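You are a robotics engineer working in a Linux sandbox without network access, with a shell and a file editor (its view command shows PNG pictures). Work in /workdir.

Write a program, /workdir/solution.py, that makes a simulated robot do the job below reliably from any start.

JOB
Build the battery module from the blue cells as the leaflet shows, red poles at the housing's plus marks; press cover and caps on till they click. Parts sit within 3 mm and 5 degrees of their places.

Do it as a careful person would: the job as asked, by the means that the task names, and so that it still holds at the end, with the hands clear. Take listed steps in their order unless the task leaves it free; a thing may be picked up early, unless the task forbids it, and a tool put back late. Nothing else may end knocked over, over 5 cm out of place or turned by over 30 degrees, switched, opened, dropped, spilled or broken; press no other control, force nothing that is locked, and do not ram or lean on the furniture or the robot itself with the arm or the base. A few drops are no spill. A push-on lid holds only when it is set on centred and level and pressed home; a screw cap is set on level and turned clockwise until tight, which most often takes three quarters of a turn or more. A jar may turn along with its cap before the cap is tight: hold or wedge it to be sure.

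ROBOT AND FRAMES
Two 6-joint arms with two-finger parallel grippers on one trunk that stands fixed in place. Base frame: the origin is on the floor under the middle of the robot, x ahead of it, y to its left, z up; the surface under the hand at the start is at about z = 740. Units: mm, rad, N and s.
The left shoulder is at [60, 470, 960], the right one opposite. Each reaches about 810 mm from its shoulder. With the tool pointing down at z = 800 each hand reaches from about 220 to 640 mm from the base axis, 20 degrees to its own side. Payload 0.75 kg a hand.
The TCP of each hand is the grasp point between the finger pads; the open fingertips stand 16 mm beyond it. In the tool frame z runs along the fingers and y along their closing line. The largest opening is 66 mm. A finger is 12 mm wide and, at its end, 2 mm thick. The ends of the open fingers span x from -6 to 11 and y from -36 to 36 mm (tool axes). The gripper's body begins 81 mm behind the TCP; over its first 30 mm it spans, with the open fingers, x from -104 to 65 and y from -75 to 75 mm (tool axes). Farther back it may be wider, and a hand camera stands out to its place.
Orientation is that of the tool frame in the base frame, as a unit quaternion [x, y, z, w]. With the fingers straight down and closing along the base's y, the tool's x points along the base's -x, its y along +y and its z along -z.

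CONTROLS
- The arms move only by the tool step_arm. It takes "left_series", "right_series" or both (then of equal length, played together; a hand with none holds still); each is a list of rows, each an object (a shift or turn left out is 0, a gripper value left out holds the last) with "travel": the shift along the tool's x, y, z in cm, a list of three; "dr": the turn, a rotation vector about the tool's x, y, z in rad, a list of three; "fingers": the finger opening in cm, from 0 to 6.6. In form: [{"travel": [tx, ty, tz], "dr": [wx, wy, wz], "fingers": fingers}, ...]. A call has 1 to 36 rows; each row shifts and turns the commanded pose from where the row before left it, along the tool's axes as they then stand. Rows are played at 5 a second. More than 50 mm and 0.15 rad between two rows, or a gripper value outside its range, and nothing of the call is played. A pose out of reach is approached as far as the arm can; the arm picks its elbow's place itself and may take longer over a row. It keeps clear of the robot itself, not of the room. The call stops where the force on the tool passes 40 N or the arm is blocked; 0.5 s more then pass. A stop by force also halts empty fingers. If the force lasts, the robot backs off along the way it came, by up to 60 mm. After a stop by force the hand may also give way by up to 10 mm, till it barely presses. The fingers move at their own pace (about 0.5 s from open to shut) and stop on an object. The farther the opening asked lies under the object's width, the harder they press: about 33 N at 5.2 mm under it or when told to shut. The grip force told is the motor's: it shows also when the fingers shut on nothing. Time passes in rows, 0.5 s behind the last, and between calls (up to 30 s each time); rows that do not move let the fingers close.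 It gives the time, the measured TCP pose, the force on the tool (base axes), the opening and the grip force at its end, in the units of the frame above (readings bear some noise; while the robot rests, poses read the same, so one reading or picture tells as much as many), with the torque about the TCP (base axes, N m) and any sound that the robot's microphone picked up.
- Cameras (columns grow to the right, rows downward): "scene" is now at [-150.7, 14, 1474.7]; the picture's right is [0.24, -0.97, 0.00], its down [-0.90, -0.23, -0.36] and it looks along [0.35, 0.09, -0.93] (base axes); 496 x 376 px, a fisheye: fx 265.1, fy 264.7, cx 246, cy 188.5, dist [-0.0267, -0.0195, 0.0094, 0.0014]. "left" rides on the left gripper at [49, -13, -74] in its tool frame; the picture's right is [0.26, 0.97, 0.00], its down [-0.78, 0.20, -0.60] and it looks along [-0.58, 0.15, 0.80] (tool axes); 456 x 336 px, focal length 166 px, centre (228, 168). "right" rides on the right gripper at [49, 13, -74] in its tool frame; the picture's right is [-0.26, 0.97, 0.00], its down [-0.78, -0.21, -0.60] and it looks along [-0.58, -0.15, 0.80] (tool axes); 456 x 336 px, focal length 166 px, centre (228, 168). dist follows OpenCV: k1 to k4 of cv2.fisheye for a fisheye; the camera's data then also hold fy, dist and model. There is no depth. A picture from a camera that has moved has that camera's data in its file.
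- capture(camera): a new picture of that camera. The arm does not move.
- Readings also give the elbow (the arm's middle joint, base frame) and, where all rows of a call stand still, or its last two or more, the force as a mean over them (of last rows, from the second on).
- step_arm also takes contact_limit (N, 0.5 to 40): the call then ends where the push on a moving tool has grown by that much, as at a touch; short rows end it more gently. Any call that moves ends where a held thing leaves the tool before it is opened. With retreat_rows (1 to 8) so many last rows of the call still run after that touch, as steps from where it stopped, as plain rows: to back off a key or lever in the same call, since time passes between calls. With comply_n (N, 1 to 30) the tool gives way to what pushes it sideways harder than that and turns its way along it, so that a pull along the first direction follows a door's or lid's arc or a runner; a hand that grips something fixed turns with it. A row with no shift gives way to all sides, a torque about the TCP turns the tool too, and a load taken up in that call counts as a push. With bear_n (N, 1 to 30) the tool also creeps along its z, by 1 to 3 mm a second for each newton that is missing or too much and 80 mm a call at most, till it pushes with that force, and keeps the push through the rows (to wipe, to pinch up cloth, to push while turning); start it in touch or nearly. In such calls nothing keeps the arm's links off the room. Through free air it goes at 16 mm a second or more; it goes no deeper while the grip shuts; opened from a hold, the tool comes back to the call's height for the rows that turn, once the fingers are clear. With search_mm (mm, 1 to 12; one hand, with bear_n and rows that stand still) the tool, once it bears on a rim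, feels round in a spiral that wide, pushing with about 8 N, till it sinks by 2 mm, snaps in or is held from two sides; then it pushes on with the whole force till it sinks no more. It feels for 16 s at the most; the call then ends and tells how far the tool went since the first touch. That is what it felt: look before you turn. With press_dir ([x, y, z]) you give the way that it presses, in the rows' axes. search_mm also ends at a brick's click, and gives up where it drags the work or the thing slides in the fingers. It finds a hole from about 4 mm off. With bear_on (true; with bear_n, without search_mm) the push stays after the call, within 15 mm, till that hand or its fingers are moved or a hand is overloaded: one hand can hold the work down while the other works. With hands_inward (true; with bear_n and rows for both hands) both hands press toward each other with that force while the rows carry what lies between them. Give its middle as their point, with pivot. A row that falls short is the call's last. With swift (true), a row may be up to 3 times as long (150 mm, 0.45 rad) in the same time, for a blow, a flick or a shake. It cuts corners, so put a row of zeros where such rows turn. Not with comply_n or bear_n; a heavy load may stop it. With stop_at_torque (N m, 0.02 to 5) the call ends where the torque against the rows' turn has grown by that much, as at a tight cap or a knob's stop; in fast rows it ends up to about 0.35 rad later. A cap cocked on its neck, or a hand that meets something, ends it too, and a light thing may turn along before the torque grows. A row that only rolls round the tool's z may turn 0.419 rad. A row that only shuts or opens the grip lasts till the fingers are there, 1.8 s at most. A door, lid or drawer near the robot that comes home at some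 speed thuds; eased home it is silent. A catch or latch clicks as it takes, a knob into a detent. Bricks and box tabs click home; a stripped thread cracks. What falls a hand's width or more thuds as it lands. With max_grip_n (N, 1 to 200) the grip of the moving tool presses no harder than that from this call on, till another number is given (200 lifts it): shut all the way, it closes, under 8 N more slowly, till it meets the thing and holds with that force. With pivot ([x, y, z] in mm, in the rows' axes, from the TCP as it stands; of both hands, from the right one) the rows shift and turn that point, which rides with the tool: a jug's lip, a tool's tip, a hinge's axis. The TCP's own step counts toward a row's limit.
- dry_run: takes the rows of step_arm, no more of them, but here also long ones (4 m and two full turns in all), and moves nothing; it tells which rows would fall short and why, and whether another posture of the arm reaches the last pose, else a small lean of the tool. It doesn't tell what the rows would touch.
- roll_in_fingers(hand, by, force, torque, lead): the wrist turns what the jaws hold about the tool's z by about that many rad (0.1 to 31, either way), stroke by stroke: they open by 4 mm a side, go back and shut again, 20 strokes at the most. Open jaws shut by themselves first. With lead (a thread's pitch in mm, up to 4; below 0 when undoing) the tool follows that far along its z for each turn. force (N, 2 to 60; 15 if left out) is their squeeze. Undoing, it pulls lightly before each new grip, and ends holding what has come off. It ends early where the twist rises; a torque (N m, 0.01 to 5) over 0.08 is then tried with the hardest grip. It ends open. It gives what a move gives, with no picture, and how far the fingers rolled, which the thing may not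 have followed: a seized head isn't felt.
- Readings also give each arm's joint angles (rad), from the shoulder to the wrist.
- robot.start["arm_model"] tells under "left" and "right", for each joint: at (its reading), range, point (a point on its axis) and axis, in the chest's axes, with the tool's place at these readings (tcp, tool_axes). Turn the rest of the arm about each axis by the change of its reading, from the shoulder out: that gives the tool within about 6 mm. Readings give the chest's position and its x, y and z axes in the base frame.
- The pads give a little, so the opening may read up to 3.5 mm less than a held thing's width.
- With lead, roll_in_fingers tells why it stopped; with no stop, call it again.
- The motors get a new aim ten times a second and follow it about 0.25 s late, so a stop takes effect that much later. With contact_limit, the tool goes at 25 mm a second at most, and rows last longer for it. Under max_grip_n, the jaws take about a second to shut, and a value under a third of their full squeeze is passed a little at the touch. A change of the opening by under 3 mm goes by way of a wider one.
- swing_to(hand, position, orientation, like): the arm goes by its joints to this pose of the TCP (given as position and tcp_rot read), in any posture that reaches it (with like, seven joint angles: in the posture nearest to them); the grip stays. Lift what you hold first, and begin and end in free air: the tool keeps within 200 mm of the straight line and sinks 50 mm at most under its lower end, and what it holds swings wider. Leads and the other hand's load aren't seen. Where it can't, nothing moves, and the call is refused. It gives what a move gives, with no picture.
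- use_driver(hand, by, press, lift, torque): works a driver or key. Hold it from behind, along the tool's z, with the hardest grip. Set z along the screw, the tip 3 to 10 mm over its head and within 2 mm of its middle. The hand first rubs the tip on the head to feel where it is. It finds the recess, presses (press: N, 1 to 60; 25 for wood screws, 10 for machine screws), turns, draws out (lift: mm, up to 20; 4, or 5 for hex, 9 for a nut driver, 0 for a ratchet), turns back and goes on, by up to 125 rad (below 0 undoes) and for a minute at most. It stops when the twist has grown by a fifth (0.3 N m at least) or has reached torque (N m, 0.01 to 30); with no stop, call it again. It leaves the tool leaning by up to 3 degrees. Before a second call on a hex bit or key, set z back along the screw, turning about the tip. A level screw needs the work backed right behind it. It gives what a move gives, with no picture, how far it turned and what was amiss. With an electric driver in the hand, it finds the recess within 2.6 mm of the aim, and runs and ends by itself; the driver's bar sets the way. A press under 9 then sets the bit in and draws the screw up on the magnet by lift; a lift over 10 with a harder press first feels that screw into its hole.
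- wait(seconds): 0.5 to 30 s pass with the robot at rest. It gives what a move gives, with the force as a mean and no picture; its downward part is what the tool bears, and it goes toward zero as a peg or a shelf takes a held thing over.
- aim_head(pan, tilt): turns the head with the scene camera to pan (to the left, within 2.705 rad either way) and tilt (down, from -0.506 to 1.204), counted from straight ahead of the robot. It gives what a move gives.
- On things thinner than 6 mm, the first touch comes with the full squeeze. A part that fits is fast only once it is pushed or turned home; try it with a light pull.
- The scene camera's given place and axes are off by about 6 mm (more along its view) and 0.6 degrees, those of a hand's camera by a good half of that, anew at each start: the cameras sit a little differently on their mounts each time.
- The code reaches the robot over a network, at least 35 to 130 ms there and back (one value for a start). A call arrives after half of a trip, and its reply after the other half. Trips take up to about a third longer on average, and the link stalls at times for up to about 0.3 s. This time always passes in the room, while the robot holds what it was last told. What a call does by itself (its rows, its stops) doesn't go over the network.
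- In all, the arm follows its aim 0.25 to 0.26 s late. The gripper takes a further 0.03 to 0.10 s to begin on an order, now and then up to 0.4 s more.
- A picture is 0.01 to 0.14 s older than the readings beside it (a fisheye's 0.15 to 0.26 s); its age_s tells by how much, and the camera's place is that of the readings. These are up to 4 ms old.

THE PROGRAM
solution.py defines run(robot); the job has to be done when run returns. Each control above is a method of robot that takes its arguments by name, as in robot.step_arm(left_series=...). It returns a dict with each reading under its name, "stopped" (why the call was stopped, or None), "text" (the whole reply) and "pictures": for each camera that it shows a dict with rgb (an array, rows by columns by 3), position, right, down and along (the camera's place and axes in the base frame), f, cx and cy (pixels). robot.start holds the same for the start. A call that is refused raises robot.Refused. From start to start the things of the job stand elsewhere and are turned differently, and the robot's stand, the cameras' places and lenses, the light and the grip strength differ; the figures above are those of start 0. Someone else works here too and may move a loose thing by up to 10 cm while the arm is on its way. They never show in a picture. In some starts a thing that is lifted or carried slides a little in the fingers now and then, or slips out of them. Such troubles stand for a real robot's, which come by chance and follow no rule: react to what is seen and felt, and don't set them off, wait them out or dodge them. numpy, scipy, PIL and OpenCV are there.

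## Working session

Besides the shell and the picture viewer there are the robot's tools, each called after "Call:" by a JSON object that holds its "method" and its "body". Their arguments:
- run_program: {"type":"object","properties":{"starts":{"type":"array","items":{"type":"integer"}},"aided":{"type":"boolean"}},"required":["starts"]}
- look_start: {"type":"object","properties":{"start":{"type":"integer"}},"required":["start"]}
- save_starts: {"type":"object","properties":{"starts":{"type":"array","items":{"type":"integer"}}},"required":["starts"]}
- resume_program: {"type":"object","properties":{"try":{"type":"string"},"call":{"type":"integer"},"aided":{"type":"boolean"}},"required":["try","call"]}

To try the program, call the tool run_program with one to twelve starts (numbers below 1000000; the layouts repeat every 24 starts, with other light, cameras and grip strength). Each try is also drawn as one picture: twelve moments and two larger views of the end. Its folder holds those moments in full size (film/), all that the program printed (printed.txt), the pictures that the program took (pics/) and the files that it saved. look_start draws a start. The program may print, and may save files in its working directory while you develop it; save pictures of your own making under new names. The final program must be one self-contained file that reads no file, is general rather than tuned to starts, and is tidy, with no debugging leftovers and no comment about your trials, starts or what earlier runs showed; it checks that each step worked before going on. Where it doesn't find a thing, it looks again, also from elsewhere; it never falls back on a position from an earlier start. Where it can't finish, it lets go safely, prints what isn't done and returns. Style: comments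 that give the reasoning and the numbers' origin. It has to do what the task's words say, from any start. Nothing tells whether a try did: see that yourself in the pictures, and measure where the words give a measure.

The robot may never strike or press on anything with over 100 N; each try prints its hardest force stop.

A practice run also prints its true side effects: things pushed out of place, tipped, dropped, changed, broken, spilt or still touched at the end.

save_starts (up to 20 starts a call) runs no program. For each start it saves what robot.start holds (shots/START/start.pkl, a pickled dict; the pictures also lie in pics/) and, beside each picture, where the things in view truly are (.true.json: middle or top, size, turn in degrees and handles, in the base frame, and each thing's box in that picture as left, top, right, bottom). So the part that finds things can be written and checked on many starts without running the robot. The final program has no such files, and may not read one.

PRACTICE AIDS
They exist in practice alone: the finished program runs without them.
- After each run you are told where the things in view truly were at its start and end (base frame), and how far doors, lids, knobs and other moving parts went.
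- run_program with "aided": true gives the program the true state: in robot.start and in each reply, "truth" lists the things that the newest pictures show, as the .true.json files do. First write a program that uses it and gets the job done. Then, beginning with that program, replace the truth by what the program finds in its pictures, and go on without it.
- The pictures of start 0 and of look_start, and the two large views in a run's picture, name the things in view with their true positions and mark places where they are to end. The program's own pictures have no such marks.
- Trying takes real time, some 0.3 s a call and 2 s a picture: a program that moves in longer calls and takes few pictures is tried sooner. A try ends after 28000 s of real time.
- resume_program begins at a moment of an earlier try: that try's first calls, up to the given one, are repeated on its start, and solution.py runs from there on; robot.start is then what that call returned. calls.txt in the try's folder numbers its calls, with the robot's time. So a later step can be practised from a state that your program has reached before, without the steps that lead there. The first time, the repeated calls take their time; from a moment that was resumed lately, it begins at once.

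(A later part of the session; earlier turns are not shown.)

```bash
cd /workdir; ls; wc -l src/*.py; ls dev
```

```text
build.sh
dev
lst.py
pics
runs
shots
solution.py
src
start0
   152 src/a_geometry.py
   239 src/b_shapes.py
   264 src/c_pictures.py
   570 src/d_world.py
   299 src/e_plans.py
   205 src/f_arms.py
   486 src/g_job.py
  2215 total
__pycache__
all.sh
cm.py
cm2.py
cm3.py
col1.py
col2.py
col3.py
col4.py
colours.pkl
e1.py
em.py
em2.py
ex.py
exp_limit.py
f3.pkl
fit1.pkl
fit2.py
fitall.py
fitall2.py
fitfinger.py
flt.py
fr.py
fr2.py
fr3.py
fr4.py
grip1.py
head.py
kin.py
lay.py
m.py
models0.py
mont.py
mount.pkl
ortho.py
p2_1.pkl
p2_14.pkl
p2_29.pkl
p2_4.pkl
p2_5.pkl
p2_8.pkl
p2a.txt
p2b.txt
pics.py
plot.py
prep.py
prep2.py
rect.py
rep.py
show.py
snap.py
sol.py
sol_old.py
survey_run.py
t1.py
t10.py
t11.py
t12.py
t13.py
t14.py
t15.py
t16.py
t17.py
t18.py
t19.py
t2.py
t20.py
t21.py
t22.py
t23.py
t24.py
t25.py
t26.py
t27.py
t28.py
t3.py
t4.py
t5.py
t6.py
t7.py
t8.py
t9.py
tail.py
tcol.py
tcover.py
thouse.py
tjob.py
tleaf.py
tlook.py
tmount.py
tplan.py
tr.sh
tsurv2.py
tsurvey.py
vis0.py
```

```bash
cd /workdir; cat src/g_job.py
```

```text
# ------------------------------------------------------------------------------------------------------------- the job

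def hand_pose(side, x, y, z, yaw, lean):
    """A pose given for the left hand, mirrored for the right one."""
    sign = 1 if side == "left" else -1
    return shift((x, sign * y, z)) @ turn(Z, sign * yaw * DEG) @ turn(Y, -lean * DEG) @ DOWN


PARKED = (220, 560, 1080, 30, 0)
# Views that between them show the whole mat from two sides or more, and turn every joint so that its zero can be told.
TOUR = ((370, 140, 980, -15, 8), (330, 110, 970, -125, -5), (470, 250, 980, -90, 10), (520, 110, 980, -50, 28),
        (600, 230, 1020, -15, 22), (560, 330, 1020, 110, -8), (540, 450, 1020, 0, 0), (350, 400, 990, 20, -12),
        (300, 300, 990, -140, -15))
FINGERTIPS = TIP + grid([0], both(10), [0])
VIEWS = pinches([(0, 0, 0)], range(0, 360, 30), (0, 15, 30, 45), 66, 66)
VIEWS.poses = VIEWS.poses @ shift((40, 0, -170))    # from there the spot shows well clear of the fingers
CAPS = (RED_CAP, BLACK_CAP)
PRESSED = (COVER,) + CAPS
RUN_UP = 15.0           # joints stick in short moves, so a part is lined up while it comes down this far


@dataclass(eq=False)
class Step:
    """One part of the leaflet, at its place in the housing's axes."""
    kind: Kind
    place: tuple
    yaws: tuple                 # degrees; all of these are right
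    entry: float                # how far above its place it first meets the module
    part: Thing = None

    @property
    def lift(self):
        return 112 if self.kind is CELL else self.entry + RUN_UP    # a cell has to pass over the studs of the others

    @property
    def marks(self):
        """The points by which the part's place is judged."""
        return self.kind.studs if self.kind is CELL else self.kind.holes


def leaflet():
    """Cells 1, 3 and 5 red pole forward, 2, 4 and 6 the other way; the straps then join all six in a row."""
    steps = [Step(CELL, (SLOTS[slot], 0, FLOOR), (180 * (slot % 2),), 45) for slot in (0, 2, 4, 1, 3, 5)]
    steps.append(Step(CARRIER, (0, 0, 94), (0,), 11))
    steps += [Step(COPPER_STRAP, (x, POLE, 98.7), (0, 180), 6.5) for x in (-60, 0, 60)]
    steps += [Step(COPPER_STRAP, (x, -POLE, 98.7), (0, 180), 6.5) for x in both(30)]
    steps += [Step(SILVER_STRAP, (x, -POLE, 98.7), (0, 180), 13.5) for x in both(90)]
    steps.append(Step(COVER, (0, 0, 98), (0, 180), 10))
    return steps + [Step(kind, (x, -POLE, 100.7), tuple(range(0, 360, 20)), 11.5)
                    for kind, x in zip(CAPS, both(END_STUD))]


def squared(kind, pose, gap):
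    """A part's pose in the tool once the jaws have shut.

    They turn its nearest pair of faces flat against them, unless their gap tells that it has stuck askew.
    """
    closing = pose[1, :3]
    faces = np.eye(3)[np.abs(closing).argmax()]
    if kind in CAPS and not faces[2]:
        faces = unit(closing * (1, 1, 0))
    normal = pose[:3, :3] @ faces * np.sign(faces @ closing)
    flat = shift(TIP) @ turn(unit(np.cross(normal, Y)), np.arccos(min(normal[1], 1))) @ shift(-TIP) @ pose
    if gap > np.ptp(apply(flat, kind.shape.corners)[:, 1]) + 2.5:
        return pose
    return shift(-apply(flat, kind.shape.middle[None])[0, 1] * Y) @ flat


class Job:
    def __init__(self, robot):
        self.robot, self.world, self.palette = robot, World(), Palette()
        self.arms = {side: Arm(robot, self.world, side) for side in SIDES}
        self.steps = leaflet()
        self.lost = []          # kinds of parts that went astray, each with the spot where it was last known

    # ---- looking

    def park(self, side):
        arm, pose = self.arms[side], hand_pose(side, *PARKED)
        if np.abs(arm.off(pose, FINGERTIPS)).max() > 40:
            arm.travel(pose)

    def use(self, side):
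        """Only one arm is over the table at a time."""
        self.park(SIDES[side == "left"])
        return self.arms[side]

    def overview(self):
        for side in SIDES:
            self.park(side)
        picture = Picture("scene", self.robot.capture(camera="scene")["pictures"]["scene"], self.palette, None)
        self.world.place_camera(picture)
        return picture

    def tour(self, variety=0):
        """Pictures from all views of the TOUR, each turned at random by up to so many degrees."""
        for side in SIDES:
            arm = self.use(side)
            for view in TOUR:
                poses = hand_pose(side, *view) @ turn(Z, self.world.rng.uniform(-variety, variety, 3) * DEG)
                arm.travel(poses[strain(self.world.joints(side, poses)).argmin()], 66)
                yield arm.capture()

    def look_round(self, spot):
        """Pictures of a spot from up to three sides, by the hand that gets there best."""
        relief, place = self.world.relief(), shift((*spot[:2], np.clip(spot[2], TABLE + 20, TABLE + 70)))
        costs = {side: effort(self.world, relief, side, VIEWS, place[None], 0).reshape(3, -1) for side in SIDES}
        side = min(SIDES, key=lambda side: np.minimum(costs[side].min(1), 20).sum())
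        for poses, sector in zip(VIEWS.poses.reshape(3, -1, 4, 4), costs[side]):
            if sector.min() < HOPELESS:
                self.use(side).travel(place @ poses[sector.argmin()], 66)
                yield self.arms[side].capture()

    def observed(self, pictures):
        pictures = list(pictures)
        for picture in pictures:
            self.world.observe(picture)
        return pictures

    def find_missing(self, kinds, pictures, near=None):
        """Finds missing parts in the pictures. What these bear out only weakly is looked at from close by."""
        world = self.world
        for _ in range(3):
            known = world.things.copy()
            world.find_parts(pictures, kinds, near=near, unusual=True)
            doubtful = [part for part in world.things if part not in known and world.presence(part, pictures) < 0.5]
            for part in doubtful:
                close = self.observed(self.look_round(part.middle))
                note("DOUBT", part.kind.name, part.middle, world.presence(part, pictures), world.presence(part, close))
                world.weed_out([part], close)
                pictures = pictures + close
            if all(part in world.things for part in doubtful):
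                return

    def survey(self, pans):
        self.world.things.clear()
        self.robot.aim_head(pan=next(pans), tilt=0.85)
        picture = self.overview()
        self.world.find_station(picture)
        pictures = [picture, *self.tour()]
        self.world.take_stock(pictures)
        self.find_missing(PARTS, pictures)
        return True

    def search(self, kind, spot=None):
        """Looks for missing parts of a kind: round the spot where one was last, then over the whole mat."""
        pictures = []
        if spot is not None and self.world.missing(kind):
            pictures = self.observed(self.look_round(spot))
            self.find_missing([kind], pictures, (spot, 150))
        if self.world.missing(kind):
            self.find_missing([kind], pictures + self.observed(self.tour(25)))

    def look(self, arm, part):
        """Measures a part, and all else in view, with the hand's camera. Returns whether the part is there."""
        return self.world.measure(part, arm.capture())

    def forget(self, part, spot):
        """Drops a part from the world; it is looked for anew, round the spot, before anything else is done."""
        self.world.things.remove(part)
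        self.lost.append((part.kind, spot))

    def lose(self, part, spot, why, tries=1):
        self.forget(part, spot)
        raise Setback(f"the {part.kind.name} {why}", tries)

    # ---- where parts belong

    def places(self, step):
        """The poses at which a step's part may end, fitted to the studs as they truly stand."""
        housing, pose = self.world.housing.pose, shift(step.place)
        if step.kind is not CELL:
            studs = np.vstack([apply(inv(housing) @ done.part.pose, done.kind.studs)[:, :2]
                               for done in self.steps if done.part and done.kind.studs is not None] + [np.zeros(2)])
            holes = step.kind.holes[:, :2]
            misses = studs[None] - (holes + step.place[:2])[:, None]
            misses = misses[np.arange(len(holes)), np.linalg.norm(misses, axis=2).argmin(1)]
            if np.abs(misses).max() < 6:
                rows = np.vstack([[(1, 0, -y), (0, 1, x)] for x, y in holes])
                x, y, yaw = np.linalg.lstsq(rows, misses.ravel(), rcond=None)[0]
                pose = pose @ shift((x, y, 0)) @ turn(Z, yaw)
        return housing @ pose @ turn(Z, np.array(step.yaws) * DEG)

    def goals(self, step):
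        """Where the hand needs room: fingers that reach below the carrier may stop on the cells and let it drop."""
        return shift((OVERREACH + 3) * Z * (step.kind is CARRIER)) @ self.places(step)

    def misfit(self, step, pose):
        """Below 1 where a part at this pose sits in its place. One that rests on a stud or rim is 4 mm higher or more."""
        misses = np.abs(apply(pose, step.marks) - apply(self.places(step), step.marks)) / (3.5, 3.5, 3)
        return max(misses.max((1, 2)).min(), np.arccos(min(pose[2, 2], 1)) / (10 * DEG))

    def on_module(self, part):
        return (np.abs(apply(inv(self.world.housing.pose), part.middle[None])[0, :2]) < (125, 38)).all()

    # ---- handling

    def pick(self, leg):
        arm, part, grasp = self.use(leg.side), leg.part, leg.grasp.poses[0]
        part.failed_picks += 1
        if part.failed_picks > 4:
            self.world.mirages.append(part.middle)
            self.lose(part, None, "may not be there at all")
        planned = part.pose @ grasp
        arm.travel(shift(HOVER * Z) @ planned, leg.grasp.opening)
        if not self.look(arm, part):
            self.lose(part, planned[:3, 3], "is not where it was")
        target = part.pose @ grasp
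        if (np.abs(apply(target, FINGERTIPS) - apply(planned, FINGERTIPS)).max() > 7
                or strain(self.world.joints(arm.side, target)) > 1.3):
            raise Setback(f"the {part.kind.name} lies otherwise than was thought")
        try:
            self.take_hold(arm, leg, target)
        except Setback:
            self.world.mishaps.append(target)
            arm.grip(leg.grasp.opening)
            arm.rise(max(target[2, 3] + HOVER - arm.tool[2, 3], RUN_UP))
            raise
        part.pose, part.hand, arm.held = squared(part.kind, inv(arm.tool) @ part.pose, arm.gap), arm.side, part
        part.failed_picks, arm.opening = 0, min(max(leg.grasp.opening, arm.gap + 5), 66)
        self.world.doubt(part, spread((1, 0.5, 1), (1.5, 3, 1.5)))
        arm.rise(HOVER)
        self.check_hold(arm)
        return arm

    def take_hold(self, arm, leg, target):
        """Lowers the open fingers round a part and shuts them."""
        part, allowance = leg.part, -0.7 * Z    # they had better graze the mat than miss the edge of a thin part
        depth = apply(part.pose, part.kind.shape.corners)[:, 2].max() - apply(target, TIP[None])[0, 2]
        for _ in range(3):
            arm.lower(shift(allowance) @ target, min(depth + RUN_UP, HOVER), 2 * CREEP)
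            miss = arm.off(target, TIP[None])[0]
            if np.abs(miss[:2]).max() < 2.2 and miss[2] < (0.8 if part.kind is CARRIER else 2) or miss[2] > 20:
                break
            allowance = allowance - np.clip(miss, -4, 4) / 2
        # A rough grasp will do as long as the fingertips get past the part's top.
        if np.abs(miss[:2]).max() > 4.5 or miss[2] > max(4.5, (depth - 3) * leg.grasp.rough):
            raise Setback(f"the fingers don't get down to the {part.kind.name}")
        arm.grip(0)
        if not 0.45 * leg.grasp.width < arm.gap < leg.grasp.width + (7.5 if leg.grasp.rough else 6):
            raise Setback(f"the fingers shut to {arm.gap:.1f} mm, not on the {part.kind.name}")

    def check_hold(self, arm):
        """Measures anew how the part sits in the fingers, since it may slide at any time."""
        if arm.gap < 4 or not self.look(arm, arm.held):
            raise Setback(f"the {arm.held.kind.name} doesn't sit in the hand as it should")

    def holding(self, arm):
        return Grasps(inv(arm.held.pose)[None], np.zeros(1), arm.gap, arm.opening)

    def easiest(self, arm, poses, lift=HOVER):
        """Which of the poses the held part is best brought to, and at what cost."""
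        costs = effort(self.world, self.world.relief(), arm.side, self.holding(arm), poses, lift)[0]
        return costs.argmin(), costs.min()

    def let_go(self, arm):
        """Opens the fingers, rises, and looks at the part where it stays."""
        part = arm.held
        part.pose, part.hand, arm.held = arm.tool @ part.pose, None, None
        self.world.doubt(part, spread(1, 1.5))
        arm.grip(arm.opening)
        arm.rise(HOVER)
        if not self.look(arm, part) and not any(self.world.measure(part, view) for view in self.look_round(part.middle)):
            self.lose(part, part.middle, "did not stay where it was put")

    def put_down(self, arm, stop=None):
        """Sets the held part on the mat: at the planned stop, or else as nearly upright as the hand can hold it."""
        part = arm.held
        for tilt in (0, 20, 40, 60, 90, 180):
            if stop is None or self.easiest(arm, stop[None])[1] >= HOPELESS:
                stops = free_places(self.world, self.world.relief(), part.kind, 6000, tilt)
                stop = stops[self.easiest(arm, stops)[0]]
        arm.travel(shift(HOVER * Z) @ stop @ inv(part.pose))
        self.look(arm, part)
        arm.lower(shift(-Z) @ stop @ inv(part.pose), HOVER - RUN_UP, 2 * CREEP)
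        self.let_go(arm)

    def push(self, part, side, start, end):
        """Pushes a part over the mat with the shut fingertips; it has run into something if they lag by 15 mm."""
        arm = self.use(side)
        self.world.mishaps.append(start)        # should this push not help, another one is tried next
        arm.travel(shift(HOVER * Z) @ start, 0)
        self.world.observe(arm.capture())
        arm.lower(start, HOVER - RUN_UP, 2 * CREEP)
        for share in (0.1, 0.4, 0.7, 1):
            pose = shift(share * (end - start)[:3, 3]) @ start
            if arm.play(arm.line(pose), 2 * CREEP) or np.abs(arm.off(pose, TIP[None])).max() > 15:
                break
        self.forget(part, part.middle + (arm.tool - start)[:3, 3])
        arm.rise(HOVER)

    def build_in(self, arm, step):
        part = arm.held
        choice, cost = self.easiest(arm, self.goals(step), step.lift)
        if cost >= DARING:
            self.world.mishaps.append(self.places(step)[choice] @ inv(part.pose))
            raise Setback(f"the {part.kind.name} can't be built in as it is held")

        def drop():
            """Fingers that reach below the carrier stop on the cells; it falls the rest of the way."""
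            tips = apply(inv(part.pose), finger_points([0], [arm.gap]))
            return max(0, -tips[:, 2].min()) if step.kind is CARRIER else 0

        def above(height):
            return shift((height + drop()) * Z) @ self.places(step)[choice] @ inv(part.pose)

        def miss():
            return arm.off(above(0), apply(part.pose, step.marks)).mean(0)

        arm.travel(above(step.lift))
        if step.kind is CELL:
            self.check_hold(arm)
            arm.move(arm.line(above(step.lift - 6), above(step.entry + RUN_UP)))
        # A cell first goes only 12 mm into its slot: if it lands on the rim instead, it pushes with about 10 N.
        depth = step.entry - 12 if step.kind is CELL else -2
        arm.sounds = ""
        for attempt, sway in enumerate((0, 0, 2.5, -2.5, 0)):
            self.check_hold(arm)
            # Seen from above, a cell's tilt between the pads is vague, and its foot with it: both sides are tried.
            aside = shift(sway * np.cross(arm.tool[:3, 1], Z) * (step.kind is CELL))
            arm.lower(aside @ above(depth), step.entry + 3 - depth, CREEP)
            note("down", arm.off(above(max(depth, 0)), apply(part.pose, step.marks)).mean(0))
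            if attempt and step.kind in SMALL + PRESSED and miss()[2] > 3 and "snap" not in arm.sounds:
                arm.feel_for_hole()
                note("searched", arm.off(above(max(depth, 0)), apply(part.pose, step.marks)).mean(0))
            if step.kind is CELL and miss()[2] < step.entry - 5:
                arm.play(arm.line(above(-2)), GENTLE)
                if miss()[2] > 2.5:
                    arm.press(10)
                note("down", arm.off(above(0), apply(part.pose, step.marks)).mean(0))
            for force in (10, 18, 26) if step.kind in PRESSED else ():
                if "snap" not in arm.sounds and miss()[2] < step.entry - 3 and np.hypot(*miss()[:2]) < 3.5:
                    arm.press(force)
                    note("pressed", force, arm.off(above(0), apply(part.pose, step.marks)).mean(0))
            if "snap" in arm.sounds and step.kind in PRESSED:
                break
            self.check_hold(arm)
            misfit = self.misfit(step, shift(-drop() * Z) @ arm.tool @ part.pose)
            note("held misfit", misfit)
            # A cell or the carrier that is nearly down slides the rest of the way by its own weight.
            if step.kind not in PRESSED and misfit < {CELL: 2.6, CARRIER: 1.5}.get(step.kind, 1):
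                break
            arm.rise(step.entry + RUN_UP - miss()[2])
        else:
            if step.kind in CAPS:       # both ends look alike, so it may well be upside down
                part.pose = part.pose @ shift(2 * step.kind.shape.middle) @ turn(X, np.pi)
            raise Setback(f"the {part.kind.name} does not go into its place")
        self.let_go(arm)
        note("misfit", self.misfit(step, part.pose), untwist(inv(self.places(step)[choice]) @ part.pose)[:3])
        if self.misfit(step, part.pose) >= 1 and step.kind not in PRESSED:
            raise Setback(f"the {part.kind.name} does not sit in its place")
        self.accept(step, part)

    def accept(self, step, part):
        """Ticks a step off. That its part rests on the module tells the filter how level it is, and how high."""
        step.part, part.built_in = part, True
        if step.kind not in PRESSED:
            place = max(self.places(step), key=lambda place: place[:3, 0] @ part.pose[:3, 0])
            self.world.tie(part, self.world.housing, place, spread((1.5, 1.5, 0.4), (0.4, 0.4, 2)))

    def recover(self):
        """Brings the hands into a known state, empty and clear of everything, and finds what went astray."""
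        for arm in self.arms.values():
            if arm.held and arm.gap < 4:
                self.forget(arm.held, arm.tool[:3, 3] * (1, 1, 0))
                arm.held = None
            if arm.held:
                self.put_down(arm)
        while self.lost:
            self.search(*self.lost.pop())

    def attempt(self, action, *arguments, tries=20):
        """Repeats an action until it tells that it is through."""
        while tries > 0:
            try:
                self.recover()
                if action(*arguments):
                    return True
                tries -= 1
            except (Setback, ValueError) as setback:        # the latter: a fit or a plan with nothing to go by
                print("Setback:", setback)
                self.world.mishaps += [arm.tool for arm in self.arms.values()]
                tries -= getattr(setback, "tries", 1)
        return False

    # ---- the order of work

    def module(self):
        return [Thing(step.kind, self.places(step)[0], None) for step in self.steps]

    def move_aside(self, part, limit):
        """Puts a part where it can wait for its turn, unless that costs more than the limit. Returns whether it did."""
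        step = next(step for step in self.steps if step.kind is part.kind and not step.part)
        later = Relief([thing for thing in self.world.things if thing is not part] + self.module())
        leg = plan(self.world, part, self.goals(step), step.lift, later)
        note("ROOM", leg)
        if leg.cost < limit:
            self.put_down(self.pick(leg), leg.stop)
        return leg.cost < limit

    def clear_way(self, part):
        """Moves aside a neighbour that keeps the hand from a part, or else pushes the part. Returns whether it did."""
        cost = ways_to_pick(self.world, part)[1].min()
        neighbour = in_the_way(self.world, part, cost)
        if neighbour is not None and self.move_aside(neighbour, HOPELESS):
            return True
        if cost >= HOPELESS and not self.on_module(part):
            new_cost, *push = plan_push(self.world, part)
            note("PUSH", part.kind.name, part.middle, cost, new_cost)
            if new_cost < cost - 5:
                self.push(part, *push)
                return True
        return False

    def make_room(self):
        """Moves a part that the finished module would shut in, while the housing is empty. Returns if none is left."""
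        world = self.world
        staying = [thing for thing in world.things if thing.kind not in (CELL, CARRIER)]
        for part in (part for kind in (CARRIER, COVER) + SMALL for part in world.all_of(kind)):
            later = Relief([thing for thing in staying if thing is not part] + self.module())
            cost = min(effort(world, later, side, grasps, part.pose[None]).min()
                       for side in SIDES for grasps in GRASPS[part.kind] if not grasps.rough)
            limit = np.inf if cost >= HOPELESS else cost + 2 * STOP_COST + EASY
            if cost > 6 and (cost >= HOPELESS and self.clear_way(part) or self.move_aside(part, limit)):
                return False
        return True

    def fell_into_place(self, step, part):
        """Whether a part that got out of the fingers sits right all the same, as pictures from several sides show."""
        if step.kind in PRESSED or self.misfit(step, part.pose) > 1.5:
            return False
        found = [self.world.measure(part, picture) for picture in self.look_round(part.middle)]
        return any(found) and self.misfit(step, part.pose) < 1

    def advance(self, step):
        """Takes a part one leg nearer to the step's place. Returns whether it is there."""
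        def loose(kind=step.kind):
            return [part for part in self.world.all_of(kind) if not part.built_in]

        if not loose():
            self.search(step.kind)
        if not loose():
            for cover in loose(COVER) if step.kind in SMALL else ():    # the last thing left that could hide it
                self.move_aside(cover, HOPELESS)
            raise Setback(f"no {step.kind.name} is to be seen", 5)
        parts = [part for part in loose() if self.on_module(part)][:1] or loose()
        if self.fell_into_place(step, parts[0]):
            self.accept(step, parts[0])
            return True
        goals = self.goals(step)
        part = min(parts, key=lambda part: plan(self.world, part, goals, step.lift, stops=()).cost)
        if self.clear_way(part):
            return False
        leg = plan(self.world, part, goals, step.lift)
        note("LEG", leg)
        if leg.cost == np.inf:
            self.lose(part, part.middle, "can't be reached", 3)
        arm = self.pick(leg)
        if leg.home:
            self.build_in(arm, step)
        else:
            self.put_down(arm, leg.stop)
        return step.part is not None

    def build(self):
        if not self.attempt(self.survey, iter((0.05, -0.2, 0.3)), tries=3):
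            return
        self.attempt(self.make_room)
        for step in self.steps:
            if not self.attempt(self.advance, step):
                return

    def withdraw(self):
        for side in SIDES:
            self.park(side)
        return True


def run(robot):
    job = Job(robot)
    job.build()
    job.attempt(job.withdraw, tries=4)
    undone = [step.kind.name for step in job.steps if not step.part]
    print("Not done: " + ", ".join(undone) if undone else "The module is built.")
```

```bash
cd /workdir; cat src/a_geometry.py src/b_shapes.py
```

```text
"""Builds the battery module as its leaflet shows.

Every part is described by a few convex solids. The program finds those solids in the pictures and fits them, together
with the errors of the arms and cameras, in one Kalman filter. A planner picks a grasp that works both where a part lies
and where it belongs, with stops on the mat where no single grasp does. Units: mm, rad, N; poses are 4 x 4 matrices.
"""
from copy import deepcopy
from dataclasses import dataclass, field, replace
from functools import cached_property
from itertools import product

import cv2
import numpy as np
from scipy.spatial import ConvexHull
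from scipy.spatial.transform import Rotation

TABLE = 740.0
SIDES = ("left", "right")
X, Y, Z = np.eye(3)
DEG = np.pi / 180


class Setback(Exception):
    """A step did not work out; the part is looked for again and the step is repeated."""

    def __init__(self, what, tries=1):
        super().__init__(what)
        self.tries = tries      # how many of the step's tries this uses up


# ---------------------------------------------------------------------------------------------------------------- poses

def frame(rot=np.eye(3), pos=(0, 0, 0)):
    rot, pos = np.asarray(rot), np.asarray(pos, float)
    pose = np.zeros(np.broadcast_shapes(rot.shape[:-2], pos.shape[:-1]) + (4, 4))
    pose[..., :3, :3], pose[..., :3, 3], pose[..., 3, 3] = rot, pos, 1
    return pose


def shift(pos):
    return frame(pos=pos)


def turn(axis, angle):
    vectors = np.multiply.outer(angle, axis)
    return frame(Rotation.from_rotvec(vectors.reshape(-1, 3)).as_matrix().reshape(vectors.shape + (3,)))


def inv(pose):
    rot = pose[..., :3, :3].swapaxes(-1, -2)
    return frame(rot, -(rot @ pose[..., :3, 3:])[..., 0])


def apply(pose, points):
    return points @ pose[..., :3, :3].swapaxes(-1, -2) + pose[..., None, :3, 3]


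def twist(step):
    """The pose for six numbers: a shift and a rotation vector."""
    step = np.array(step, float)
    return frame(Rotation.from_rotvec(step[..., 3:]).as_matrix(), step[..., :3])


def untwist(pose):
    return np.concatenate([pose[..., :3, 3], Rotation.from_matrix(pose[..., :3, :3]).as_rotvec()], -1)


def adjoint(pose):
    """Carries a small twist from the pose's own axes into those that the pose is given in."""
    rot = pose[:3, :3]
    return np.block([[rot, np.cross(pose[:3, 3], rot.T).T], [np.zeros((3, 3)), rot]])


def spread(mm, degrees):
    """Six standard deviations from one or three for the shift and one or three for the turn."""
    return np.r_[np.ones(3) * mm, np.ones(3) * degrees * DEG]


def unit(vectors):
    return vectors / (np.linalg.norm(vectors, axis=-1, keepdims=True) + 1e-12)


def grid(*axes):
    return np.stack(np.meshgrid(*axes, indexing="ij"), -1).reshape(-1, len(axes)).astype(float)


def ramp(value, none, full):
    return np.clip((value - none) / (full - none), 0, 1)


def both(value):
    return -value, value


# ------------------------------------------------------------------------------------------------------- arm kinematics
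# Lengths and joint ranges are those of robot.start["arm_model"]. The left arm's three roll joints count the other way
# round; the program flips them when it reads them, so that one set of formulas serves both arms.

SHOULDER = {"left": np.array([60.0, 470, 960]), "right": np.array([60.0, -470, 960])}
UPPER_ARM = np.array([59.5, 0, 300])
FOREARM = 300.0
HAND = 199.75
LINKS = (np.zeros(3), np.zeros(3), UPPER_ARM, FOREARM * Z, np.zeros(3), np.zeros(3))
AXES = (Z, Y, Y, Z, Y, Z)
DOWN = turn(Y, np.pi)
TIP = np.array([3.5, 0, 16.3])      # midway between the fingertips, in the tool's axes


def read_joints(reply, side):
    sense = -1 if side == "left" else 1
    return np.delete(reply[side + "_joint angles"], 2) * np.array([sense, 1, 1, sense, 1, sense])


def chain(joints):
    """The frames of the six joints and of the tool, seen from the shoulder."""
    frames = [np.eye(4)]
    for link, axis, angle in zip(LINKS, AXES, np.moveaxis(joints, -1, 0)):
        frames.append(frames[-1] @ shift(link) @ turn(axis, angle))
    return frames[1:] + [frames[-1] @ shift(HAND * Z)]


def jacobian(joints):
    """The tool's twist, in its own axes, for a turn of each joint."""
    *frames, tool = chain(joints)
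    return np.array([adjoint(inv(tool) @ joint)[:, 3:] @ axis for joint, axis in zip(frames, AXES)]).T


def solve_joints(tool):
    """Joint angles for tool poses seen from the shoulder: elbow up, wrist bent downward.

    A pose out of reach gives a straight elbow, which strain() rules out.
    """
    wrist = tool[..., :3, 3] - HAND * tool[..., :3, 2]
    upper, kink = np.linalg.norm(UPPER_ARM), np.arctan2(UPPER_ARM[0], UPPER_ARM[2])
    bend = np.arccos(np.clip(((wrist ** 2).sum(-1) - upper ** 2 - FOREARM ** 2) / (2 * upper * FOREARM), -1, 1))
    swing = np.arctan2(wrist[..., 1], wrist[..., 0])
    lean = (np.arctan2(np.hypot(wrist[..., 0], wrist[..., 1]), wrist[..., 2])
            - np.arctan2(FOREARM * np.sin(bend), upper + FOREARM * np.cos(bend)))
    rest = turn(Y, -lean - bend) @ turn(Z, -swing) @ tool
    return np.stack([swing, lean - kink, bend + kink, np.arctan2(rest[..., 1, 2], rest[..., 0, 2]),
                     np.arccos(np.clip(rest[..., 2, 2], -1, 1)), np.arctan2(rest[..., 2, 1], -rest[..., 2, 0])], -1)


def strain(joints):
    """0 for an easy posture, 1 at the border of the usable ones.

    The borders are the joints' ranges, and a nearly straight elbow or wrist, where the arm follows its rows badly.
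    """
    low = np.array([-2.0, -1.7, 0.5, -2.95, 0.25, -2.95])
    high = np.array([2.0, 1.217, 2.9, 2.95, 2.13, 2.95])
    margin = np.array([0.2, 0.1, 0.45, 0.3, 0.35, 0.2])
    return np.maximum(1 - np.minimum(joints - low, high - joints) / margin, 0).max(-1)


# --------------------------------------------------------------------------------------------------------------- shapes

UNKNOWN, MAT, BLUE, RED, BLACK, GREY, WHITE, COPPER, YELLOW, PRINT, FINGER, HOLE = range(12)
OUTLOOKS = unit(np.array([way for way in grid(*[np.arange(-5, 6, 2)] * 3) if abs(way).max() == 5]))


def disc(x, y, radius, heights, corners=12):
    """A prism that stands in for a cylinder; its corners lie as far outside the circle as its sides lie inside."""
    angles = np.arange(corners) * 2 * np.pi / corners
    radius = radius * 2 / (1 + np.cos(np.pi / corners))
    return np.array([(x + radius * np.cos(a), y + radius * np.sin(a), z) for z in heights for a in angles])


class Shape:
    """Convex solids, each given by its corners and its paint. Solids painted HOLE are cut out of the first one."""

    def __init__(self, solids):
        self.solids = [corners for corners, _ in solids]
        self.paints = np.array([paint for _, paint in solids])
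        edges, planes, triangles = [], [], []
        for corners, paint in solids:
            hull = ConvexHull(corners)
            normals = hull.equations[:, :3]
            for face, (triangle, neighbours) in enumerate(zip(hull.simplices, hull.neighbors)):
                triangles.append((corners[triangle], normals[face], paint))
                edges += [corners[np.delete(triangle, k)] for k, other in enumerate(neighbours)
                          if other > face and normals[face] @ normals[other] < 0.9995]
            planes.append(hull.equations[np.unique(hull.equations.round(4), axis=0, return_index=True)[1]])
        self.edges = np.array(edges)
        self.planes = np.array([np.resize(p, (max(map(len, planes)), 4)) for p in planes], np.float32)
        self.centres = np.array([(c.min(0) + c.max(0)) / 2 for c in self.solids])
        self.radii = np.array([np.linalg.norm(c - m, axis=1).max() for c, m in zip(self.solids, self.centres)])
        self.corners = np.vstack(self.solids)
        self.middle = (self.corners.min(0) + self.corners.max(0)) / 2
        self.radius = np.linalg.norm(self.corners - self.middle, axis=1).max()
        self.strew_spots(*map(np.array, zip(*triangles)))

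    def strew_spots(self, triangles, normals, paints, count=500):
        """Spots spread evenly over the surface, and from which of the OUTLOOKS the shape itself leaves each in view."""
        sides = triangles[:, 1:] - triangles[:, :1]
        areas = np.linalg.norm(np.cross(sides[:, 0], sides[:, 1]), axis=1) / 2
        index = np.arange(count)
        face = np.searchsorted(np.cumsum(areas), (index + 0.5) / count * areas.sum())
        weights = np.outer(index, (0.7549, 0.5698)) % 1        # a low-discrepancy sequence leaves no clumps
        weights = np.where(weights.sum(1, keepdims=True) > 1, 1 - weights, weights)
        spots = triangles[face, 0] + np.einsum("nk,nkc->nc", weights, sides[face])
        in_view = np.array([abs(self.cast(eye, unit(spots - eye))[0] - np.linalg.norm(spots - eye, axis=1)) < 0.05
                            for eye in self.middle + 6 * self.radius * OUTLOOKS])
        outer = in_view.any(0) & (paints[face] != HOLE)
        self.spots, self.normals, self.spot_paints = spots[outer], normals[face[outer]], paints[face[outer]]
        self.in_view, self.spot_area = in_view[:, outer], areas.sum() / count

    def cast(self, eye, rays):
        """Distance, paint and normal where each unit ray from the eye meets the shape."""
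        depth, paint, normal = np.full(len(rays), np.inf), np.zeros(len(rays), int), np.zeros((len(rays), 3))
        towards = self.centres - eye
        along = rays @ towards.T
        ray, solid = np.nonzero((along ** 2 > (towards ** 2).sum(1) - self.radii ** 2) & (along > -self.radii))
        planes, each = self.planes[solid], np.arange(len(ray))
        slope = (planes[..., :3] @ rays[ray, :, None].astype(np.float32))[..., 0]
        slope[np.abs(slope) < 1e-9] = 1e-9
        meet = -(self.planes @ np.append(eye, 1).astype(np.float32))[solid] / slope
        way_in, way_out = np.where(slope < 0, meet, -np.inf).argmax(1), np.where(slope > 0, meet, np.inf).argmin(1)
        enter, leave, facing = meet[each, way_in], meet[each, way_out], planes[each, way_in, :3]
        hit = (enter < leave) & (enter > 0)
        bore = hit & (self.paints[solid] == HOLE)
        if bore.any():
            through = np.full(len(rays), -1)
            through[ray[bore]] = each[bore]
            hole = through[ray]
            cut = (solid == 0) & (hole >= 0) & (enter >= enter[hole]) & (enter < leave[hole])
            enter[cut], facing[cut] = leave[hole[cut]], -planes[hole[cut], way_out[hole[cut]], :3]
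            hit &= (enter < leave) & ~bore
        order = each[hit][np.argsort(-enter[hit])]      # the nearest solid is written last
        depth[ray[order]], paint[ray[order]], normal[ray[order]] = enter[order], self.paints[solid[order]], facing[order]
        return depth, paint, normal


def cast(scene, rays):
    """Like Shape.cast, for a list of (shape, pose seen from the camera)."""
    depth, paint, normal = np.full(len(rays), np.inf), np.zeros(len(rays), int), np.zeros((len(rays), 3))
    for shape, pose in scene:
        middle = pose[:3, :3] @ shape.middle + pose[:3, 3]
        clear = middle @ middle - shape.radius ** 2
        near = np.flatnonzero(rays @ middle > (np.sqrt(clear) if clear > 0 else -np.inf))
        if len(near):
            distance, colour, facing = shape.cast(inv(pose)[:3, 3], rays[near] @ pose[:3, :3])
            front = distance < depth[near]
            near = near[front]
            depth[near], paint[near], normal[near] = distance[front], colour[front], facing[front] @ pose[:3, :3].T
    return depth, paint, normal


# All sizes below were measured on close-up pictures. A part's origin is the middle of its underside; built in, its x
# runs along the row of cells from the plus end to the minus end, and its -y faces the marks on the housing's front.

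PITCH = 30.0
SLOTS = (np.arange(6) - 2.5) * PITCH
POLE = 16.0             # the two rows of studs lie this far from the middle line
END_STUD = 105.0
PEG = 75.0              # the cover clicks onto two pegs of the carrier
FLOOR = 4.0             # of the housing
CELL_HEIGHT = 90.0


def cell_solids():
    solids = [(grid(both(12.45), both(28), (0, 89.7)), BLUE),
              (grid(both(8.4), (-28.1, -27), (67.5, 85.6)), RED),
              (grid((12, 12.55), both(22.2), (34, 64.7)), GREY)]
    for sign, pad, collar in ((-1, RED, GREY), (1, BLACK, COPPER)):
        solids += [(grid(both(12.1), (sign * 4.2, sign * 27.9), (89.5, 90.2)), pad),
                   (disc(0, sign * POLE, 5.6, (90, 94.7)), collar), (disc(0, sign * POLE, 2.4, (94, 101), 8), GREY)]
    return solids


def housing_solids():
    solids = [(grid(both(90), both(32), (0, FLOOR)), BLACK), (grid(both(140), both(54.5), (-6, 0)), GREY)]
    for sign in both(1):
        solids += [(grid(both(118.5), (sign * 30, sign * 32.2), (0, 49)), BLACK),
                   (grid((sign * 90, sign * 118.5), both(29.9), (0, 94)), GREY),
                   (grid((sign * 118, sign * 132), both(24.6), (0, 16.5)), YELLOW)]
        solids += [(grid((sign * 94, sign * 118), (y * 33, y * 46.3), (0, 17)), YELLOW) for y in both(1)]
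    solids += [(grid((x - 0.55, x + 0.55), both(31), (0, 48.8)), BLACK) for x in SLOTS[1:] - PITCH / 2]
    solids += [(disc(x, 30, 12.3, (-32.3, -31))[:, [0, 2, 1]], GREY if slot % 2 else RED)
               for slot, x in enumerate(SLOTS)]
    return solids


def carrier_solids():
    solids = [(grid(both(118.8), both(29.2), (0, 3.8)), WHITE)]
    solids += [(disc(x, y, 6.7, (-0.01, 3.81)), HOLE) for x in SLOTS for y in both(POLE)]
    for sign, mark in ((-1, RED), (1, BLACK)):
        solids += [(disc(sign * END_STUD, 14, 10.6, (3.5, 3.9)), mark),
                   (disc(sign * END_STUD, -POLE, 6.8, (3.5, 4.6)), GREY),
                   (disc(sign * END_STUD, -POLE, 2.4, (4, 18), 8), GREY),
                   (disc(sign * PEG, 0, 2.2, (3.5, 9), 8), WHITE)]
    return solids


def strap_solids(paint):
    return [(grid(both(22.4), both(6.4), (0, 2)), paint), (grid(both(4.3), both(6.4), (1.9, 10.2)), paint),
            *[(disc(x, 0, 3.3, (-0.01, 2.01)), HOLE) for x in both(PITCH / 2)]]


def cover_solids():
    solids = [(grid(both(83.1), both(29.1), (13.5, 16)), COPPER)]
    for sign in both(1):
        warning = [(sign * x, sign * y, z) for x, y in ((22.7, -18), (57.3, -18), (40, 13.2)) for z in (15, 16.1)]
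        solids += [(grid(both(83.1), (sign * 26.6, sign * 29.1), (0, 13.6)), COPPER), (np.array(warning), YELLOW)]
    return solids


def cap_solids(paint):
    return [(disc(0, 0, 7.6, (0, 19.6), 16), paint)]


def tray_solids():
    solids = [(grid(both(114.4), both(114.4), (0, 6)), GREY)]
    for x, y, sign in grid((-85, 0, 85), both(70), both(1)):
        solids += [(grid((x + sign * 14, x + sign * 17), (y - 33, y + 33), (5, 25.7)), GREY),
                   (grid((x - 17, x + 17), (y + sign * 30, y + sign * 33), (5, 25.7)), GREY)]
    return solids


def rack_solids():
    return [(grid(both(90), (36.5, 40.4), (0, 3.5)), GREY),
            *[(grid((x - 4.8, x + 4.8), both(40), (0, 11.5)), GREY) for x in both(90)]]


def leaflet_solids():
    return [(np.array([(x, y, z) for x in both(210) for y, z in ((-94, 0), (54, 266), (96, 0))], float), PRINT)]


def bin_solids():
    profile = ((65, -98, 0), (75, -117, 45), (75, -117, 68), (75, -65, 125), (75, 117, 125), (68, 113, 0))
    return [(np.array([(sign * x, y, z) for x, y, z in profile for sign in both(1)], float), PRINT)]


def finger_solids(sign):
    """One finger as its camera sees it, in the tool's axes with the jaws shut; the second solid is a generous mask."""
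    blade = [(8.5, 0.1, 16.3), (8.5, 0.6, 16.3), (-1.5, 0.1, 16.3), (-1.5, 0.6, 16.3), (-27.5, 7.2, -56),
             (20, 7.2, -56), (17.7, 22.5, -31), (-19, 22.5, -31), (20, 22.5, -56), (-27, 22.5, -56)]
    root = [(x, y, z) for x in (-27, 22) for y, z in ((10, -28), (30, -31), (50, -44), (70, -62), (5, -66))]
    return [(np.array(corners, float) * (1, sign, 1), FINGER) for corners in (blade, root)]


FINGERS = [Shape(finger_solids(sign)) for sign in both(1)]


@dataclass(eq=False)
class Kind:
    name: str
    shape: Shape
    paint: int                                      # what it mostly looks like
    rests: list = field(default_factory=lambda: [np.eye(4)])       # the ways it can lie, the usual ones first
    usual: int = 1                                  # how many of these are usual
    count: int = 1
    mass: float = 0.0                               # kg, where the arm notices it
    lookalikes: list = ()                           # changes of pose that only small details give away; first, none
    holes: np.ndarray = None                        # where studs pass through it
    studs: np.ndarray = None

    def resting(self, rest, place, yaw):
        """Poses of the part lying that way with its middle over the given places."""
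        anchor = rest[..., :3, :3] @ self.shape.middle
        anchor[..., 2] = (rest[..., 2, :3] @ self.shape.corners.T).min(-1)
        return shift(place) @ turn(Z, yaw) @ shift(-anchor) @ rest


def tipped(axis, *degrees):
    return [turn(axis, angle * DEG) for angle in degrees]


FLIPS = tipped(X, 0, 180) + tipped(Y, 180) + tipped(Z, 180)
HOUSING = Kind("housing", Shape(housing_solids()), BLACK)
TRAY = Kind("tray", Shape(tray_solids()), GREY)
RACK = Kind("rack", Shape(rack_solids()), GREY)
LEAFLET = Kind("leaflet", Shape(leaflet_solids()), PRINT)
BIN = Kind("bin", Shape(bin_solids()), PRINT)
CLIPBOARD = Kind("clipboard", Shape([(grid(both(114), both(160), (0, 5)), PRINT)]), PRINT)
CELL = Kind("cell", Shape(cell_solids()), BLUE, tipped(Y, 0, 90, -90, 45, -45) + tipped(X, 90, -90), 5, 6, 0.48,
            [shift(CELL_HEIGHT / 2 * Z) @ flip @ shift(-CELL_HEIGHT / 2 * Z) for flip in FLIPS],
            studs=grid([0], both(POLE), [96]))
CARRIER = Kind("carrier", Shape(carrier_solids()), WHITE, tipped(X, 0, 163),      # on its back it rests on its studs
               lookalikes=[shift((x, 0, 1.9)) @ flip @ shift(-1.9 * Z) for x in (0, -PITCH, PITCH) for flip in FLIPS],
               holes=grid(SLOTS, both(POLE), [2]),
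               studs=np.r_[grid(both(END_STUD), [-POLE], [10]), grid(both(PEG), [0], [8])])
COVER = Kind("cover", Shape(cover_solids()), COPPER, tipped(X, 0, 180), holes=grid(both(PEG), [0], [10]))
STRAP_HOLES = grid(both(PITCH / 2), [0], [1])
STRAP_RESTS = tipped(X, 0, 90) + tipped(Y, 156)     # on its back a strap rests on the hump and one end
COPPER_STRAP = Kind("copper strap", Shape(strap_solids(COPPER)), COPPER, STRAP_RESTS, 1, 5, holes=STRAP_HOLES)
SILVER_STRAP = Kind("silver strap", Shape(strap_solids(GREY)), GREY, STRAP_RESTS, 1, 2, holes=STRAP_HOLES)
RED_CAP = Kind("red cap", Shape(cap_solids(RED)), RED, tipped(X, 0, 90), holes=np.array([10 * Z]))
BLACK_CAP = Kind("black cap", Shape(cap_solids(BLACK)), BLACK, tipped(X, 0, 90), holes=np.array([10 * Z]))
FIXTURES = (HOUSING, TRAY, RACK, LEAFLET, BIN, CLIPBOARD)
PARTS = (CELL, CARRIER, COVER, COPPER_STRAP, RED_CAP, SILVER_STRAP, BLACK_CAP)
SMALL = (COPPER_STRAP, SILVER_STRAP, RED_CAP, BLACK_CAP)
```

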